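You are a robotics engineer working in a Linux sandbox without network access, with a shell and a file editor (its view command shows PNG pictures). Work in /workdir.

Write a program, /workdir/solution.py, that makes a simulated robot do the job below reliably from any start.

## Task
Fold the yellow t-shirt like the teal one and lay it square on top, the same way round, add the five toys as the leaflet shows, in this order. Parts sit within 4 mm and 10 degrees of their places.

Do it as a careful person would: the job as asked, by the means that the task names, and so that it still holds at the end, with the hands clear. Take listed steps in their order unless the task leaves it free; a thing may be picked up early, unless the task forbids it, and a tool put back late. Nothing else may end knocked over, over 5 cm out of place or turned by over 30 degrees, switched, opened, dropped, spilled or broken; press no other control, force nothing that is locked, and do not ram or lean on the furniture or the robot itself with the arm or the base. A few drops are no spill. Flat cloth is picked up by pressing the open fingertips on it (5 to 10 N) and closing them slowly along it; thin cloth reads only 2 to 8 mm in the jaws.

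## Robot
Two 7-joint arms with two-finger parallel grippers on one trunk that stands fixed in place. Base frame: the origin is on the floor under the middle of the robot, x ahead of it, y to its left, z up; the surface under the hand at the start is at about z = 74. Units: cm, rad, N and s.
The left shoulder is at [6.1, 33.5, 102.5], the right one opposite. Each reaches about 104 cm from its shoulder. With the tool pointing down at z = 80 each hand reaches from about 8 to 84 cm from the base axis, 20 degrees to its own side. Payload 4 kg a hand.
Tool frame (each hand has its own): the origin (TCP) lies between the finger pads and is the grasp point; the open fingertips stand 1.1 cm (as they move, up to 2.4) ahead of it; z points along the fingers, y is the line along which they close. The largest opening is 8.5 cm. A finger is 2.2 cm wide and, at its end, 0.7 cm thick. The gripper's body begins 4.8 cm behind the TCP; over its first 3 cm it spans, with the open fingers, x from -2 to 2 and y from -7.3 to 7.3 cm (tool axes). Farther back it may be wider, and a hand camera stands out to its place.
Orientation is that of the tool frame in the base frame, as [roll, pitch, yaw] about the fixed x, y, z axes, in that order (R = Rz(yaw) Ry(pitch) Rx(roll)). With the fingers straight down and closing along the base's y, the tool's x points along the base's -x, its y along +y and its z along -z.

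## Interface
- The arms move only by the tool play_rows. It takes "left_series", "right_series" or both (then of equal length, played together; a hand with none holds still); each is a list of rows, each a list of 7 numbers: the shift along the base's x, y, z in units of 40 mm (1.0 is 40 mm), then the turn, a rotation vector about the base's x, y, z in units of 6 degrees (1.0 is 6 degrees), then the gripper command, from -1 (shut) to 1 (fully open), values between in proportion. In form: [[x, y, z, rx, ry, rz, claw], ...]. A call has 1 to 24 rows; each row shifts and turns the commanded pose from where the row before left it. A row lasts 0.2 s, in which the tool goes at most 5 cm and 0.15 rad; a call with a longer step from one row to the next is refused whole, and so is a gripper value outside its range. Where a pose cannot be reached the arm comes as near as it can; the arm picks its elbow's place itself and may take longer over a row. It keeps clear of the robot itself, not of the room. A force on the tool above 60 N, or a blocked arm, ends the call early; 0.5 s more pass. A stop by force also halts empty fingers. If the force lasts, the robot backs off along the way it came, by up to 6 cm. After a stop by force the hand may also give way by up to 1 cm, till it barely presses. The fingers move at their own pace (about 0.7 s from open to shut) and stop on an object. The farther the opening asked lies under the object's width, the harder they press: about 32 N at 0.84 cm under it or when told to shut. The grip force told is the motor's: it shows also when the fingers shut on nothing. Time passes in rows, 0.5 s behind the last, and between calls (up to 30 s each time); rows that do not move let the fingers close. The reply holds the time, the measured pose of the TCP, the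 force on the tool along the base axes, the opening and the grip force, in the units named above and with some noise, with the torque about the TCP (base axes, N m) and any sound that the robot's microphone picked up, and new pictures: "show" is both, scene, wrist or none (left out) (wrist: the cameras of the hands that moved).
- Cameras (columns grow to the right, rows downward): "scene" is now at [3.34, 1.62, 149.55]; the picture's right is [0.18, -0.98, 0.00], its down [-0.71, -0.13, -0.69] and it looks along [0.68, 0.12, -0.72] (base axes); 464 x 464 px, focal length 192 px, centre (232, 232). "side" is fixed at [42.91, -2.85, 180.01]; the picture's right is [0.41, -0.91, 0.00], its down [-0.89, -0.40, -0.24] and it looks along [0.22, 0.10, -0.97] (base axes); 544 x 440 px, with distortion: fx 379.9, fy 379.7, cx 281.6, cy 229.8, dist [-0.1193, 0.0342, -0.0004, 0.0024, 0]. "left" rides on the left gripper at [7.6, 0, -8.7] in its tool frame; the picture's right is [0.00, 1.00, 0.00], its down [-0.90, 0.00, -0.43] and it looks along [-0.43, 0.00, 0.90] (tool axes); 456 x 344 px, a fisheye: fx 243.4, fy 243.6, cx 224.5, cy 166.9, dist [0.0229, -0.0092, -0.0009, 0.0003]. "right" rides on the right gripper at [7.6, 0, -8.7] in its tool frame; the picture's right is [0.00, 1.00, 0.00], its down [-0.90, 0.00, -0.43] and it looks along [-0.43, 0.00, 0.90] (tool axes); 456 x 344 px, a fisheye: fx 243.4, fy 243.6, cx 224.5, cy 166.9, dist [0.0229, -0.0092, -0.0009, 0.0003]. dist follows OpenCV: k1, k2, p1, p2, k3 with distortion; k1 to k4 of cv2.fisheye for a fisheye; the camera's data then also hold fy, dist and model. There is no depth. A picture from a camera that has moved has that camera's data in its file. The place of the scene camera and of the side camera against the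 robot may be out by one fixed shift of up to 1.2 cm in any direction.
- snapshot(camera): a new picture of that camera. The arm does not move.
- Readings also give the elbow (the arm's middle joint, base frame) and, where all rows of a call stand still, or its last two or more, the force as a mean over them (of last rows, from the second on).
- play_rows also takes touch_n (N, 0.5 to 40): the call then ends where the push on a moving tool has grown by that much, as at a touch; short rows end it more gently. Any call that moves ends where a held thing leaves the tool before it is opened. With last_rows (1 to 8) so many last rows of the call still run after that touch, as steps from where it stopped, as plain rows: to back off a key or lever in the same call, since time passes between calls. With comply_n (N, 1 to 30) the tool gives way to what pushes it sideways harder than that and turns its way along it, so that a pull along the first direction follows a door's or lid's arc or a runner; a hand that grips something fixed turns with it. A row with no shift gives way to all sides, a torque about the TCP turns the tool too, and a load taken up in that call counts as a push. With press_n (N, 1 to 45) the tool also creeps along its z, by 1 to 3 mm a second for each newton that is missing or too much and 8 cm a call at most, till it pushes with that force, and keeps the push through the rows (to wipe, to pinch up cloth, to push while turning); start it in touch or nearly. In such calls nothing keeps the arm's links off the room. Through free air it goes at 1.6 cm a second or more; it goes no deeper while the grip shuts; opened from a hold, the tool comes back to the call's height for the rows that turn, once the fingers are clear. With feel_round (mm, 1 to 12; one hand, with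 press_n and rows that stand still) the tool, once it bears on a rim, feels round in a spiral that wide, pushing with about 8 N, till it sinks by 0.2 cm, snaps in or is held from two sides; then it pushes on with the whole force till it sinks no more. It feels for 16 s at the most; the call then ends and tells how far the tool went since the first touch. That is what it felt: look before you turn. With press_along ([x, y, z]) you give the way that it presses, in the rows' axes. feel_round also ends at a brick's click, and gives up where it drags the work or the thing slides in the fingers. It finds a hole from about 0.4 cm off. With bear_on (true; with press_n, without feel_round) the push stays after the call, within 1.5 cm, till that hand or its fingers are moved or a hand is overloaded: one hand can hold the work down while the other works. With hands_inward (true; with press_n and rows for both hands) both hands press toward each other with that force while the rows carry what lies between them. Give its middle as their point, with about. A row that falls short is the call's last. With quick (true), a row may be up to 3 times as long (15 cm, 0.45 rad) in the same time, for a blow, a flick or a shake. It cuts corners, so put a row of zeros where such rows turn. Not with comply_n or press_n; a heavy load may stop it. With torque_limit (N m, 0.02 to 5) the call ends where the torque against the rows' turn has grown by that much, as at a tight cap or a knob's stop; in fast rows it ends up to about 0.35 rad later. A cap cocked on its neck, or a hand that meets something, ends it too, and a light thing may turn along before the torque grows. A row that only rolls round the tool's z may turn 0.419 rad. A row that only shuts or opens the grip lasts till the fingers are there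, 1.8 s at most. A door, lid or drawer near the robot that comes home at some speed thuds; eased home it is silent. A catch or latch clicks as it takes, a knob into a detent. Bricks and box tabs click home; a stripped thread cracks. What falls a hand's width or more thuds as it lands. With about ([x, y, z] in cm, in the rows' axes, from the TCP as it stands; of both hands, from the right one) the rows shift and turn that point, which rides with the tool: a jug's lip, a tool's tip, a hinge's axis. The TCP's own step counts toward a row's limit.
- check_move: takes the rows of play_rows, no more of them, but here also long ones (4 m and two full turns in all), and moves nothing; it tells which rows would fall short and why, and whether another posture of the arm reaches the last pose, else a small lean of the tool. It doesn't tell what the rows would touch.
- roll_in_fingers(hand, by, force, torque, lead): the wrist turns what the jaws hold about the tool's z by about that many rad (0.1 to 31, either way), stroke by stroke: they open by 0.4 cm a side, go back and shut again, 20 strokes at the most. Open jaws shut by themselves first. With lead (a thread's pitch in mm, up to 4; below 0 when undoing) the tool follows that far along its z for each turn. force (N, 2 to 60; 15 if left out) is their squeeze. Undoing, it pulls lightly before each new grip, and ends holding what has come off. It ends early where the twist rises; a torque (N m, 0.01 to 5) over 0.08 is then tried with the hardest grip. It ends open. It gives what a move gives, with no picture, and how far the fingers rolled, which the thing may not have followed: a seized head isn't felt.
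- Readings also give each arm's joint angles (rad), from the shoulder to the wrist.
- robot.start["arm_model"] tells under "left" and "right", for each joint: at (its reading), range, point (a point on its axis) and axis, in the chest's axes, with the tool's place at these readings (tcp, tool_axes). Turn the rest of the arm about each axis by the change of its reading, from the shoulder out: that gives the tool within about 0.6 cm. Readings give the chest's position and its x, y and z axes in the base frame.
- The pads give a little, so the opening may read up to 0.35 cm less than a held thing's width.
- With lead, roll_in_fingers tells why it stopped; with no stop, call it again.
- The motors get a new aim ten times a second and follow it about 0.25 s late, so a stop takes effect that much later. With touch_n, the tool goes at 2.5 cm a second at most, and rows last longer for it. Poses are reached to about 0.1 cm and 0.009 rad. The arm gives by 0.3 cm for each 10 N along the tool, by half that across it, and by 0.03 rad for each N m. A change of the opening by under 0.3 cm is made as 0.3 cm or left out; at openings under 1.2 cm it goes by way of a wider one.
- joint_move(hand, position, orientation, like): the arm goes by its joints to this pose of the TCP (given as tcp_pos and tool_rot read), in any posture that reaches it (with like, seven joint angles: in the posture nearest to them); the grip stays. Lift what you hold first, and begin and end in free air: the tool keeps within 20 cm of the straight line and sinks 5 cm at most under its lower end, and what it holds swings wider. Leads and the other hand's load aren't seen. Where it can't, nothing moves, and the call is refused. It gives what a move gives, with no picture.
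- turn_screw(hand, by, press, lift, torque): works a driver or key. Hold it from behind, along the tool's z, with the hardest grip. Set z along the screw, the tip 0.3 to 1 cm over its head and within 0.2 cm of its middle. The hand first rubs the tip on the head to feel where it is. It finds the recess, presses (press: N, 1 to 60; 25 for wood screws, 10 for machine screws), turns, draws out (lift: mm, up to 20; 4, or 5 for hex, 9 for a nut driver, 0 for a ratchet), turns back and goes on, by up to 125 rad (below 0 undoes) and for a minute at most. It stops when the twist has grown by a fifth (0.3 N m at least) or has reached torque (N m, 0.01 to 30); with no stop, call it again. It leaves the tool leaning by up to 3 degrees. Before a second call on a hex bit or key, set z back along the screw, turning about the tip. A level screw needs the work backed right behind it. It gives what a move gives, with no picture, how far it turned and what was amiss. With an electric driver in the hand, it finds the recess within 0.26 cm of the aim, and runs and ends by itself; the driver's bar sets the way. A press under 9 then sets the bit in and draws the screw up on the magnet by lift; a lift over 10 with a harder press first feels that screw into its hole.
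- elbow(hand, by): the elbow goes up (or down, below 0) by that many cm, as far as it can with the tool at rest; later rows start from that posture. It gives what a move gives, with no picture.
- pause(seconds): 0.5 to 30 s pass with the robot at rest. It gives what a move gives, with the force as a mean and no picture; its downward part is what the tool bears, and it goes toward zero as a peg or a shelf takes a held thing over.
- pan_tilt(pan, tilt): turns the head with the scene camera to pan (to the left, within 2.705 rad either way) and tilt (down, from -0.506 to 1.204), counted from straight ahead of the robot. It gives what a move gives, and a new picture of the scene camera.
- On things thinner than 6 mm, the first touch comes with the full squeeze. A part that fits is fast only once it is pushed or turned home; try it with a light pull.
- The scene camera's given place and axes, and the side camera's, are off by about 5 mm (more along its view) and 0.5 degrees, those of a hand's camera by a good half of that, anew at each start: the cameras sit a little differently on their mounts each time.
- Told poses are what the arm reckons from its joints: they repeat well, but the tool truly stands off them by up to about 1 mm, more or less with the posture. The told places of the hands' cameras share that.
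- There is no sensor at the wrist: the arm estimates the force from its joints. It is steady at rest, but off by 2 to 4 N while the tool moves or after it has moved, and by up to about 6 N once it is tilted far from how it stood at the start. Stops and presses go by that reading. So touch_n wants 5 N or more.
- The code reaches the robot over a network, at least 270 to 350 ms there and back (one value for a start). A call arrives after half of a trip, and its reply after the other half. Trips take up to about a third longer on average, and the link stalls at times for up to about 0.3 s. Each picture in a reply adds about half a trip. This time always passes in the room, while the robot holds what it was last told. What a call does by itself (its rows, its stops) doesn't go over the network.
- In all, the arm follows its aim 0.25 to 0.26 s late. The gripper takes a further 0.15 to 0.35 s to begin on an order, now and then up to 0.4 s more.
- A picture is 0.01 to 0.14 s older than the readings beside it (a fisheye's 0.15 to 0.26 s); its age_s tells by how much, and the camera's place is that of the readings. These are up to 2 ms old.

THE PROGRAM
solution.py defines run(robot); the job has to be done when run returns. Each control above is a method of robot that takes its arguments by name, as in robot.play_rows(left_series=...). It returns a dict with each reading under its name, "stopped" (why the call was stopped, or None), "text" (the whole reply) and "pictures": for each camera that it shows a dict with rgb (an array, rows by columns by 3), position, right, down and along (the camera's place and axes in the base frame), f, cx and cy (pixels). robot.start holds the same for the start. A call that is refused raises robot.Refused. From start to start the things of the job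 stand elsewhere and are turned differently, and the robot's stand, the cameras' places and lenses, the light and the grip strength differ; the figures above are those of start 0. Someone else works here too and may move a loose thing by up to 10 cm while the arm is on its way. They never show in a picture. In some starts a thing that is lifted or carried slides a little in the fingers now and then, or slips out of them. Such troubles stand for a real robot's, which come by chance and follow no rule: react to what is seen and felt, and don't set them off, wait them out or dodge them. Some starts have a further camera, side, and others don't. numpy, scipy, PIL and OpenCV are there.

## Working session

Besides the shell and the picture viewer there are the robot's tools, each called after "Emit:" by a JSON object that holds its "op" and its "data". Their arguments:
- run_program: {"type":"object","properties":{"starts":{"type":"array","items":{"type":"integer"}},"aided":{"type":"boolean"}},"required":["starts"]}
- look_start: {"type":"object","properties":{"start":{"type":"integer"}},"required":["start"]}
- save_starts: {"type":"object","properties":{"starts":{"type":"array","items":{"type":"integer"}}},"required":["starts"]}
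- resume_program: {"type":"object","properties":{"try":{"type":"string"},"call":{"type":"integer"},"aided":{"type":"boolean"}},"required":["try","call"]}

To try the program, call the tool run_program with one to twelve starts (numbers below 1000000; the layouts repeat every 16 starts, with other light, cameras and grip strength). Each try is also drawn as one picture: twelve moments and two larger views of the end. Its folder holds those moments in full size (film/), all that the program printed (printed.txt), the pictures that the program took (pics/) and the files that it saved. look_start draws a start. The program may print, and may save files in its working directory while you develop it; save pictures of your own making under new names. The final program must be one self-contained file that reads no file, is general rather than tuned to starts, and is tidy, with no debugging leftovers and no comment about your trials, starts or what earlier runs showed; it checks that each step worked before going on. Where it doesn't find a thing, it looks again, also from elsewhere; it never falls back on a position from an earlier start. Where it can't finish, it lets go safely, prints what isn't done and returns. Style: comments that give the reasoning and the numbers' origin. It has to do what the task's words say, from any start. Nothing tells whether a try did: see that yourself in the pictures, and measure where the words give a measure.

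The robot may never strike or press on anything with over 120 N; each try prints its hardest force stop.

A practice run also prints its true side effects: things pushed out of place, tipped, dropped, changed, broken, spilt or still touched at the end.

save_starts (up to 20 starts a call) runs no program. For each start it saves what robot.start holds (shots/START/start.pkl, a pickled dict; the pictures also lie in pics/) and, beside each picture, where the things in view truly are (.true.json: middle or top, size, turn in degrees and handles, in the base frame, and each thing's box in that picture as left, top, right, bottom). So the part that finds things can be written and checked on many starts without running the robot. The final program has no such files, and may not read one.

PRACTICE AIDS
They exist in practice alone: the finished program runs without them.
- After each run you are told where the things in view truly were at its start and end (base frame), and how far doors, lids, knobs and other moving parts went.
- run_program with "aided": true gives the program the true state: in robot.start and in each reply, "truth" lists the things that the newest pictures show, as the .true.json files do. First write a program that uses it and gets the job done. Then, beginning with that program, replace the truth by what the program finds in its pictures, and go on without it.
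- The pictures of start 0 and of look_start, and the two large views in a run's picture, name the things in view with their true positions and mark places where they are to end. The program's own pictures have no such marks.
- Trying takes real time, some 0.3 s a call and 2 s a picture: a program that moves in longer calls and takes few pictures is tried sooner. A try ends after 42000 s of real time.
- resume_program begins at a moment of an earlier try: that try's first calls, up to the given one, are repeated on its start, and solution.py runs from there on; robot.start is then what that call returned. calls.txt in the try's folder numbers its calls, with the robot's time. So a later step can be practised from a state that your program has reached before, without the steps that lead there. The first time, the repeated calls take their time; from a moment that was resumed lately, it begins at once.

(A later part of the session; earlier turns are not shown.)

View /workdir/view/end.png

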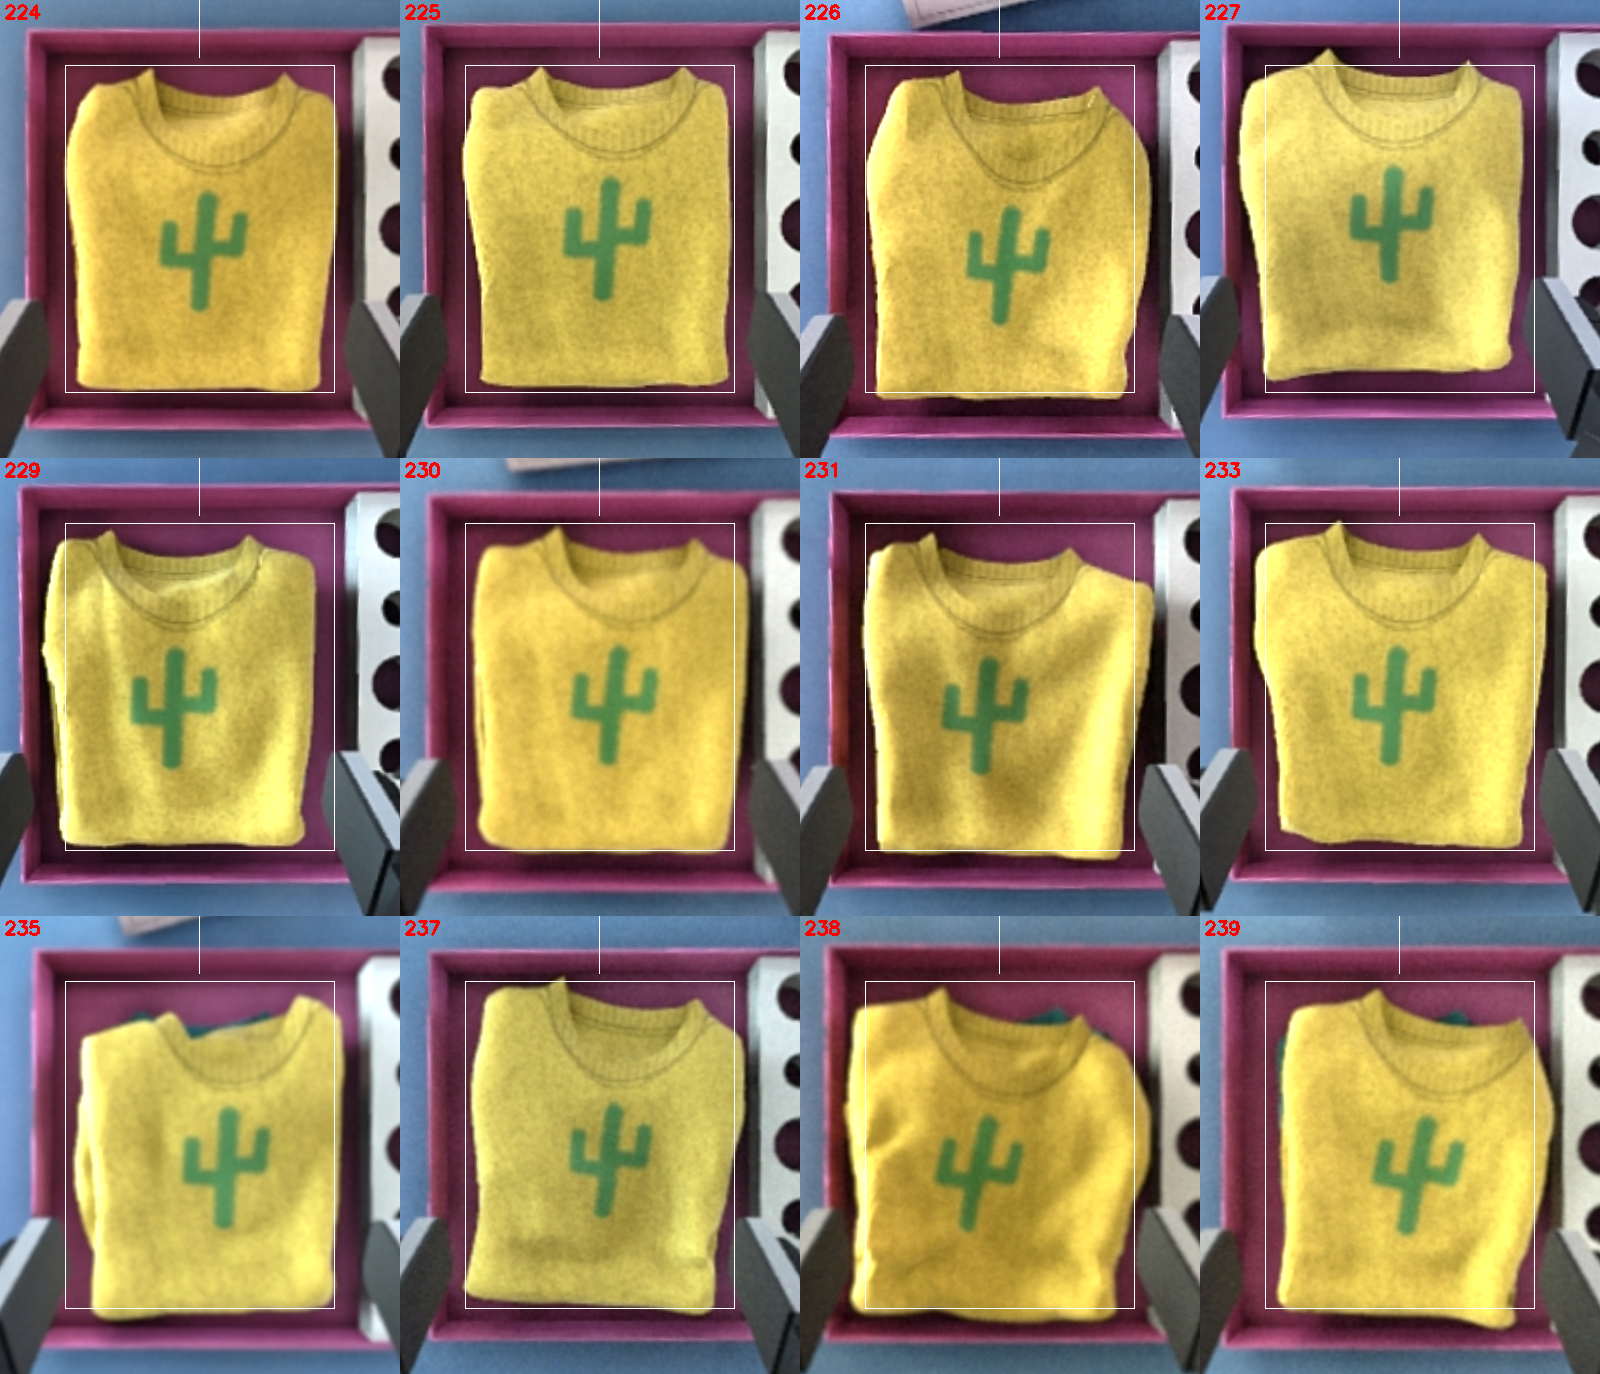

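View /workdir/view/tuck.png

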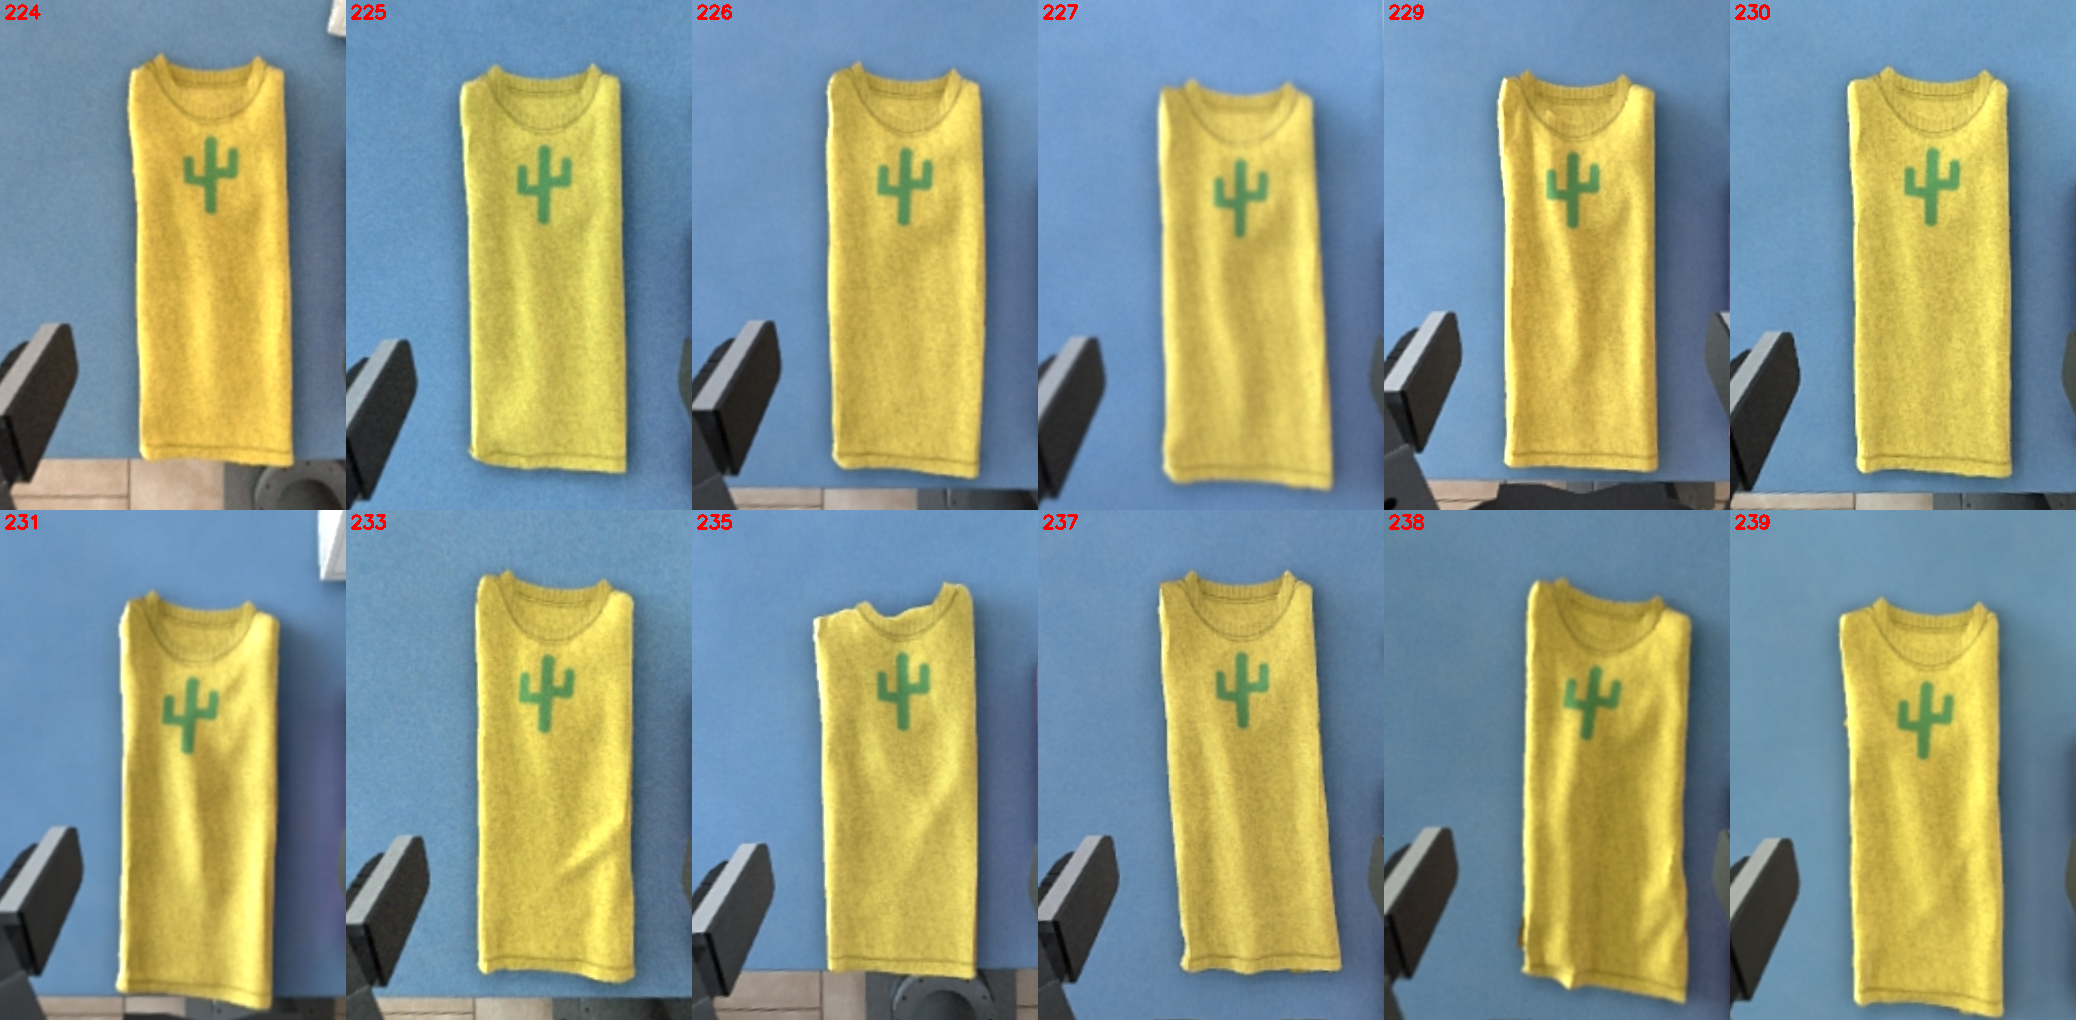

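```bash
cd /workdir; wc -l dev/src/*.py solution.py
```

```text
   290 dev/src/a_base.py
   102 dev/src/b_seecloth.py
   287 dev/src/c_fold.py
   187 dev/src/d_seetoys.py
   348 dev/src/e_toys.py
    31 dev/src/f_run.py
    14 dev/src/z_dev.py
  1203 solution.py
  2462 total
```

```bash
cd /workdir; cat dev/src/e_toys.py
```

```text
# ---------------------------------------------------------------- the toys

LEAN = 15           # lets the hand camera see the toy between the fingers
STEEPEST = 84       # with more lean, the hand that holds a toy upright would be on the table
ABOVE = 15.0        # with the TCP this high, the fingertips pass 2 over the tallest toy
# A toy that falls far tips over and may roll off the table. So its foot is carried just over the table up to a
# place beside the tray, and only from there on 1.2 over the tray's wall.
LOW, HIGH = 1.0, TRAY_HEIGHT + 1.2
BESIDE_TRAY = list(product(range(-14, 17, 3), (-7, -12, -18)))
# Boxes in the block's frame: table, tray, shirts, and the strip behind the tray where the leaflet stands.
FIXTURES = np.array([[(-99, -99, -9), (99, 99, 0)], [(-14.6, -3.6, 0), (14.6, 28, TRAY_HEIGHT)],
                     [(-12, 5, 0), (12, 26, SHIRTS_TOP)], [(22, -19, 0), (50, 35, 27)]])
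Leg = namedtuple('Leg', 'cost start end')


def hand_points(gap):
    """Corners of the fingers, their links, the gripper's body and the camera, in the tool frame."""
    side = gap / 2
    profile = [(1.1, side + 0.7, 2.2), (1.1, side + 1.4, -1), (1.4, side + 2.8, -3), (2, 7, -5), (2, 3.5, -5), (2, 0, -5),
               (2, 7, -8), (4.5, 3, -12), (4.5, 0, -12), (4.5, 3, -20), (4.5, 0, -20)]
    signs = np.array(list(product((-1, 1), repeat=3)))
    return np.vstack([(np.array(profile)[:, None] * signs[1::2]).reshape(-1, 3), CAMERA + 2 * signs])


def at_height(goal, z):
    return goal._replace(at=np.append(goal.at[:2], z))


def over(goal, height=ABOVE):
    return at_height(goal, max(goal.at[2], TABLE + height))


def lean_for(held):
    """The tool's lean at which a held toy is upright."""
    return np.degrees(np.arctan2(held.axis[0], -held.axis[2]))


class Packer:
    """Seats the toys with the right hand. A held toy's pose is given in the tool frame."""

    def __init__(self, arms, pile):
        self.arms = arms
        arms.point = TCP
        self.camera = CAMERA
        self.block = Frame(pile(*BLOCK_FROM_PILE), pile.yaw)
        self.poses, self.loose = {}, list(TOYS)

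    # ---- moving

    def here(self):
        return Goal(self.arms.at('right'), self.arms.turn('right'))

    def go(self, *goals, step=2.5):
        return self.arms.attempt(*({'right': goal} for goal in goals), step=step)

    def can(self, *goals):
        return self.arms.can(*({'right': goal} for goal in goals))

    def travel(self, goal):
        """Straight up out of the toys, then across to the goal or to a place over it."""
        if not self.go(over(self.here()), over(goal), step=3.5):
            log('  travel by joints', [l for l in self.arms.now['text'].split('\n') if 'row' in l])  # DEV
            # A joint is at its end. On a way by the joints the tool may sink by 5 cm.
            self.go(over(self.here(), ABOVE + 7))
            self.arms.swing('right', over(goal, ABOVE + 7))
            self.arms.move({'right': over(goal)})

    def lower(self, z):
        """Goes down to this height or till it touches, and tells how far it stayed over it."""
        self.arms.attempt({'right': at_height(self.here(), z)}, step=0.5, touch_n=6)
        return self.here().at[2] - z

    def set_gap(self, gap):
        self.arms.attempt({'right': Goal(gap=gap)}, {'right': Goal(), 'rows': 2})

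    # ---- looking

    def picture(self, tag):  # DEV
    #FINAL def picture(self):
        """The camera's told place strays by up to 3 mm against the tool, so it is reckoned from the tool at rest."""
        self.arms.now = self.arms.robot.pause(seconds=0.5)
        picture = self.arms.picture('right', tag)  # DEV
        #FINAL picture = self.arms.picture('right')
        picture.position = self.here().at + self.here().turn @ self.camera
        return picture

    def look(self, target, distance, heading, lean):
        self.travel(self.arms.viewpoint('right', target, distance, self.block.yaw + heading, lean))
        return self.picture('look')

    def look_round(self):
        """Two pictures of the toys from opposite sides, and one from straight over the block."""
        return [self.look(self.block(0, -15, 3), 30, 65, 35), self.look(self.block(0, -4, 3), 30, -80, 35),
                self.look(self.block(-2, 0, 3), 26, 0, 25)]

    def calibrate(self):
        """The camera sits some mm off its place on the hand, more than a hole allows; the empty holes show how much."""
        for _ in range(TRIES):
            pictures = self.look_round()
            self.block = find_block(pictures[-1], self.block)
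            blocks, contrasts = zip(*(fit_holes(picture, find_block(picture, self.block), TOYS, 4) for picture in pictures))
            error = camera_error(pictures, blocks)
            places = np.array([block.origin - picture.axes @ error for block, picture in zip(blocks, pictures)])
            log('calibrate', error, np.array(contrasts), places.ravel(), [round(b.yaw, 2) for b in blocks]); truth('gift tray')  # DEV
            if min(contrasts) > 0.25 and np.ptp(places, axis=0).max() < 0.4:
                self.camera = self.camera - self.here().turn.T @ pictures[-1].axes @ error
                self.block = Frame(places[-1], blocks[-1].yaw)
                return
        raise Failed('the holes in the block are not to be seen')

    def survey(self):
        """Looks where the block and all the toys are now."""
        pictures = self.look_round()
        # The next toy's hole is left out, since it may have been filled. Under three holes do not tell the turn well.
        for start in (self.block, find_block(pictures[-1], self.block)):
            block, contrast = fit_holes(pictures[-1], start, self.loose[1:] or self.loose, 3 if len(self.loose) > 3 else 2)
            log('block', block.origin, block.yaw, float(contrast))  # DEV
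            if contrast > 0.35:
                self.block = block
                break
        self.loose = [toy for toy in TOYS if not is_seated(toy, self.block, pictures)]
        self.poses = {toy: Sighting(toy, pictures).search(self.block) if toy in self.loose
                      else Pose(self.block(toy.hole, 0, HOLE_FLOOR), UP) for toy in TOYS}
        # A toy that fell may have rolled off to the side, behind the tray or towards the robot.
        for u, v in ((-10, -28), (10, -28), (8, -8), (0, 15), (-12, -12)):
            if not self.loose or self.poses[self.loose[0]] is not None:
                break
            pictures = pictures[-1:] + [self.look(self.block(u, v), 40, 0, 25)]
            self.poses[self.loose[0]] = Sighting(self.loose[0], pictures).search(self.block)
        for toy in self.loose: p = self.poses[toy]; log('  pose', toy.name, *(() if p is None else (toy.middle(p), p.axis, Sighting(toy, pictures).likeness(p)))); truth(toy.name.replace('chalk', 'sidewalk chalk'))  # DEV

    def look_closely(self, toy):
        """The toy's exact pose, or None if it is no longer there."""
        pose = self.poses[toy]
        if pose.axis[2] == 1:
            self.travel(self.grasp(toy))
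            sighting = Sighting(toy, [self.picture('hover')])
            pose = sighting.fit(pose, np.eye(3)[:2])
        else:
            sighting = Sighting(toy, [self.look(toy.middle(pose) + [1, side, 0], 24, 0, 25) for side in (-6, 6)])
            pose = sighting.fit_freely(pose)
        log('  close', toy.name, toy.middle(pose), pose.axis, sighting.likeness(pose)); truth(toy.name.replace('chalk', 'sidewalk chalk'))  # DEV
        return pose if sighting.likeness(pose) > 0.3 else None

    def edges(self, toy, held):
        """The edges that the hand camera sees on the held toy, as a unit vector. Light and shade hardly change them."""
        picture, hand = self.picture('held'), self.here()
        outline = picture.project(hand.at + toy.rings(held, [0, toy.height]) @ hand.turn.T)
        slopes = np.gradient(cv2.GaussianBlur(np.log(picture.rgb + 0.05), (0, 0), 1.5), axis=(0, 1))
        return unit((np.array(slopes) * hull_mask(outline, picture.rgb.shape[:2])[..., None]).ravel())

    # ---- planning

    def crowding(self, toy, goal, carried=()):
        """The sum over all other things of how far, squared, the hand and what it carries come nearer to them than 1 cm."""
        points = goal.at + np.vstack([hand_points(goal.gap or toy.width), *carried]) @ goal.turn.T
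        local = self.block.local(points)[:, None]
        gaps = list(np.maximum(FIXTURES[:, 0] - local, local - FIXTURES[:, 1]).max(axis=2).min(axis=0))
        gaps += [other.distance(pose, points).min() for other, pose in self.poses.items() if other != toy and pose is not None]
        return np.sum(np.clip(1 - np.array(gaps), 0, 3) ** 2)

    def grasp(self, toy):
        """The roomiest grasp in reach: from above the toy's top if it stands, else from its side."""
        pose = self.poses[toy]
        if pose.axis[2] > 0.7:
            # Near the top, so that a toy that slips down to the table comes clear of the fingers and is not dragged
            # against the light tray. The fingertips, 2.5 lower, must also end over the tray's wall.
            at = pose.foot + max(toy.height - 1.5, 5.9) * pose.axis
            tilt = Rotation.align_vectors([pose.axis], [UP])[0].as_matrix()
            options = [(Goal(at, tilt @ tool(heading, LEAN), toy.width + 2.2), abs(heading) / 600)
                       for heading in range(-120, 121, 15)]
        else:
            # Leaning towards the toy's foot, the hand still comes from above once the toy is upright. Any other
            # grasp only serves to lay the toy in a better place, and so counts as much as touching something.
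            slants = (0, 65), (0, 78), (180, -50), (180, -65), (0, 90), (0, 115), (180, -90), (180, -115)
            options = []
            for along, roll, (heading, lean), play in product((toy.height - 1.5, 5, 2.5), (0, -20, 20), slants, (2.6, 1.4)):
                if along > 3 or abs(lean) > STEEPEST:
                    turn = upright_to(pose.axis) @ turned('z', roll) @ tool(heading, lean)
                    at = pose.foot + along * pose.axis - turn[:, 2] * (2.9 - toy.width / 2)     # fingertips 0.5 over the table
                    cost = (abs(roll) + abs(lean) - along - 10 * play) / 100 + (abs(lean) > STEEPEST)
                    options.append((Goal(at, turn, toy.width + play), cost))
        for goal, _ in sorted(options, key=lambda option: self.crowding(toy, option[0]) + option[1]):
            if wrist_distance('right', goal.at, goal.turn, TCP) < WRIST_REACH + 2 and self.can(over(goal), goal):
                return goal
        raise Failed(f'the {toy.name} is out of reach')

    def upright_at(self, held, foot, heading=0):
        """The goal at which the held toy stands upright with its foot there."""
        turn = tool(self.block.yaw + heading, lean_for(held))
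        return Goal(foot - turn @ held.foot, turn)

    def lying_at(self, toy, held, under, heading):
        """The goal at which the held toy lies with its middle over that place and its top towards the heading."""
        axis = turned('z', self.block.yaw + heading)[:, 0]
        turn = upright_to(axis) @ tool(0 if held.axis[0] > 0 else 180, lean_for(held))
        return Goal(under + toy.width / 2 * UP - turn @ toy.middle(held), turn)

    def lowest_leg(self, toy, carried, start, end):
        """The level leg between the places over two goals that costs least in crowding, height and length."""
        spin = Rotation.from_matrix(end.turn @ start.turn.T).as_rotvec()
        length = np.linalg.norm(end.at - start.at)
        parts = np.linspace(0, 1, 3 + int(length / 2.5 + 3 * np.linalg.norm(spin)))
        turns = Rotation.from_rotvec(np.outer(parts, spin)).as_matrix() @ start.turn
        legs = []
        for rise in (0, 4, 7, 11):
            a, b = (at_height(goal, max(start.at[2], end.at[2]) + rise) for goal in (start, end))
            worst = max(self.crowding(toy, Goal(a.at + (b.at - a.at) * f, turn), carried) for f, turn in zip(parts, turns))
            legs.append(Leg(worst + 0.03 * rise + 0.002 * length, a, b))
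            if worst < 0.1:
                break
        return min(legs, key=lambda leg: leg.cost)

    # ---- handling

    def holds(self, toy):
        # Empty jaws go on to the opening asked, 0.5 under the toy's width; the pads give by 0.2 at most here.
        return toy.width - 0.35 < self.arms.opening('right') < toy.width + 0.3

    def pick(self, toy):
        """Grips the toy and returns its pose in the hand, or None."""
        self.poses[toy] = pose = self.look_closely(toy)
        if pose is None:
            return None
        grasp = self.grasp(toy)
        log('  grasp', grasp.at, np.degrees(Rotation.from_matrix(grasp.turn).as_euler('xyz')), float(self.crowding(toy, grasp)))  # DEV
        self.travel(grasp)
        lying = pose.axis[2] == 0
        # A crowding of 2.5 means that a finger would come down half a cm inside something.
        if lying and self.crowding(toy, grasp) > 2.5 or self.lower(grasp.at[2]) > 0.6:
            if lying:
                self.nudge(toy)
            return None
        self.set_gap(toy.width - 0.5)       # about 20 N; the toys are thin plastic, card and chalk
        info(self.arms, '  grip')  # DEV
        hand = self.here()
        held = Pose((pose.foot - hand.at) @ hand.turn * [1, 0, 1], unit(pose.axis @ hand.turn * [1, 0, 1]))   # the pads centre it
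        return held if self.holds(toy) else None

    def nudge(self, toy):
        """Makes room for the fingers beside a lying toy: shut, they push on one of its ends and drag it aside."""
        pose, ways = self.poses[toy], []
        for inward, side, heading in product((pose.axis, -pose.axis), (1, -1), range(-120, 121, 30)):
            turn = tool(heading, LEAN)
            # The fingertips come down 1 clear of that end and stay 0.8 over the table.
            start = toy.middle(pose) - (toy.height / 2 + 2.2) * inward + (0.8 - toy.width / 2) * UP - 2.4 * turn[:, 2]
            path = start, start + 1.2 * inward, start + 4.2 * inward + 3 * side * np.cross(UP, inward)
            ways.append([Goal(at, turn, 0.1) for at in path])
        for way in sorted(ways, key=lambda way: sum(self.crowding(toy, goal) for goal in way)):
            if self.can(over(self.here()), over(way[0]), *way):
                log('  nudge', [g.at.round(1).tolist() for g in way], [round(float(self.crowding(toy, g)), 1) for g in way])  # DEV
                self.travel(way[0])
                if self.lower(way[0].at[2]) < 0.6:
                    self.arms.attempt(*({'right': goal} for goal in way[1:]), step=0.5, touch_n=8)
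                self.go(over(self.here()))
                return

    def insert(self, toy, held):
        """Carries the toy to its hole and lowers it in; if that does not work, it stands it beside the tray."""
        edges, opening = self.edges(toy, held), self.arms.opening('right')

        def unmoved():
            """A toy at rest in the fingers keeps the opening, and its edges match by 0.75 or more; 2 mm halve that."""
            log('  match', float(self.edges(toy, held) @ edges), self.arms.opening('right') - opening); truth(toy.name.replace('chalk', 'sidewalk chalk'))  # DEV
            return abs(self.arms.opening('right') - opening) < 0.1 and self.edges(toy, held) @ edges > 0.5

        carried = toy.rings(held, [0, 3, 6])[:, ::3]
        start = self.here()._replace(at=self.here().at + LOW * UP)
        hole = self.upright_at(held, self.block(toy.hole, 0, HIGH))
        if sabotage(self, toy, held, hole): return  # DEV
        ways = []
        for spot in [self.block.local(self.poses[toy].foot)[:2], *BESIDE_TRAY]:
            beside = self.upright_at(held, self.block(*spot, LOW))
            first, last = self.lowest_leg(toy, carried, start, beside), self.lowest_leg(toy, carried, beside, hole)
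            # A short last leg also keeps the toy from passing over other holes, into which it might slip.
            ways.append((first.cost + 3 * (last.cost + self.crowding(toy, beside, carried)), first, beside, last))
        _, first, beside, last = min(ways, key=lambda way: way[0])
        log('  way', float(_), first.start.at, first.end.at, last.start.at, last.end.at)  # DEV
        if self.go(first.start, first.end, last.start) and unmoved() and self.go(last.end):
            self.picture('above'); truth(toy.name.replace('chalk', 'sidewalk chalk'))  # DEV
            if self.seat(toy, at_height(hole, hole.at[2] - HIGH + HOLE_FLOOR), unmoved):
                return
            # It may have slid down to the fingertips, and must clear the wall even then.
            self.go(*(over(goal, hole.at[2] + 3 - TABLE) for goal in (last.end, last.start)))
        if self.holds(toy):
            self.lower(beside.at[2] - LOW - 0.5)
            info(self.arms, '  set down')  # DEV

    def seat(self, toy, goal, unmoved):
        """Lowers the toy into its hole. True once it is in, or has left the fingers."""
        # A hole takes the toy from 0.3 off. Rubbing it round the rim would tilt it and drag the tray, so it is
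        # lifted and tried again a little aside.
        for aside in (np.zeros(3), *0.35 * CIRCLE[[9, 27, 3, 21, 15, 33]]):
            if aside.any():
                z = self.here().at[2] + 0.8
                self.go(at_height(self.here(), z), at_height(goal._replace(at=goal.at + aside), z), step=0.5)
            short = self.lower(goal.at[2] - 0.2)
            info(self.arms, f'  in {short:.2f}')  # DEV
            if short < 1.4 or not self.holds(toy):      # the rim is 2.5 over the hole's floor
                return True
            if not unmoved():
                break
        return False

    def stand(self, toy, held):
        """Stands a fallen toy on a free spot beside the tray or, if the grasp does not allow that, lays it there."""
        carried = toy.rings(held, [0, 3, 6])[:, ::3]
        start = self.here()._replace(at=self.here().at + 4 * UP)

        def cost(end):
            spin = Rotation.from_matrix(end.turn @ start.turn.T).magnitude()
            length = np.linalg.norm(end.at - start.at)
            return self.crowding(toy, end._replace(gap=toy.width + 2.2), carried) + 0.005 * length + 0.05 * spin

        spots = [self.block(u, v, LOW) for u, v in BESIDE_TRAY if u > -10 and v < -10]
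        if abs(lean_for(held)) < STEEPEST:
            ends = [self.upright_at(held, spot, heading) for spot, heading in product(spots, range(-180, 180, 30))]
        else:       # with its top towards the robot, from where the hand can best lean over it
            ends = [self.lying_at(toy, held, spot, heading) for spot, heading in product(spots, range(105, 256, 25))]
        ends = [end for end in ends if WRIST_NEAREST + 3 < wrist_distance('right', end.at, end.turn, TCP) < WRIST_REACH - 3]
        for end in sorted(ends, key=cost)[:40]:
            leg = self.lowest_leg(toy, carried, start, end)
            if self.can(leg.start, leg.end, end, over(end)):
                log('  stand', float(cost(end)), float(leg.cost), leg.start.at, leg.end.at, end.at, np.degrees(Rotation.from_matrix(end.turn).as_euler('xyz')))  # DEV
                # With the hand on its side the force reading drifts, so only the last cm goes by touch.
                if self.go(leg.start, leg.end, end):
                    self.lower(end.at[2] - LOW - 1)
                info(self.arms, '  stood')  # DEV
                return
        raise Failed(f'there is no room to stand the {toy.name} up')

    def run(self):
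        """Each round looks afresh, so it makes no difference whether a toy was moved, slipped or fell."""
        self.calibrate()
        for _ in range(4 * len(TOYS)):
            self.survey()
            if not self.loose:
                return
            toy = self.loose[0]
            if self.poses[toy] is None:
                raise Failed(f'the {toy.name} is not to be found')
            held = self.pick(toy)
            if held is not None:
                (self.insert if self.poses[toy].axis[2] == 1 else self.stand)(toy, held)
            self.set_gap(max(self.arms.gap['right'], toy.width + 1.4))
        raise Failed(f'the {toy.name} would not go into its hole')
```

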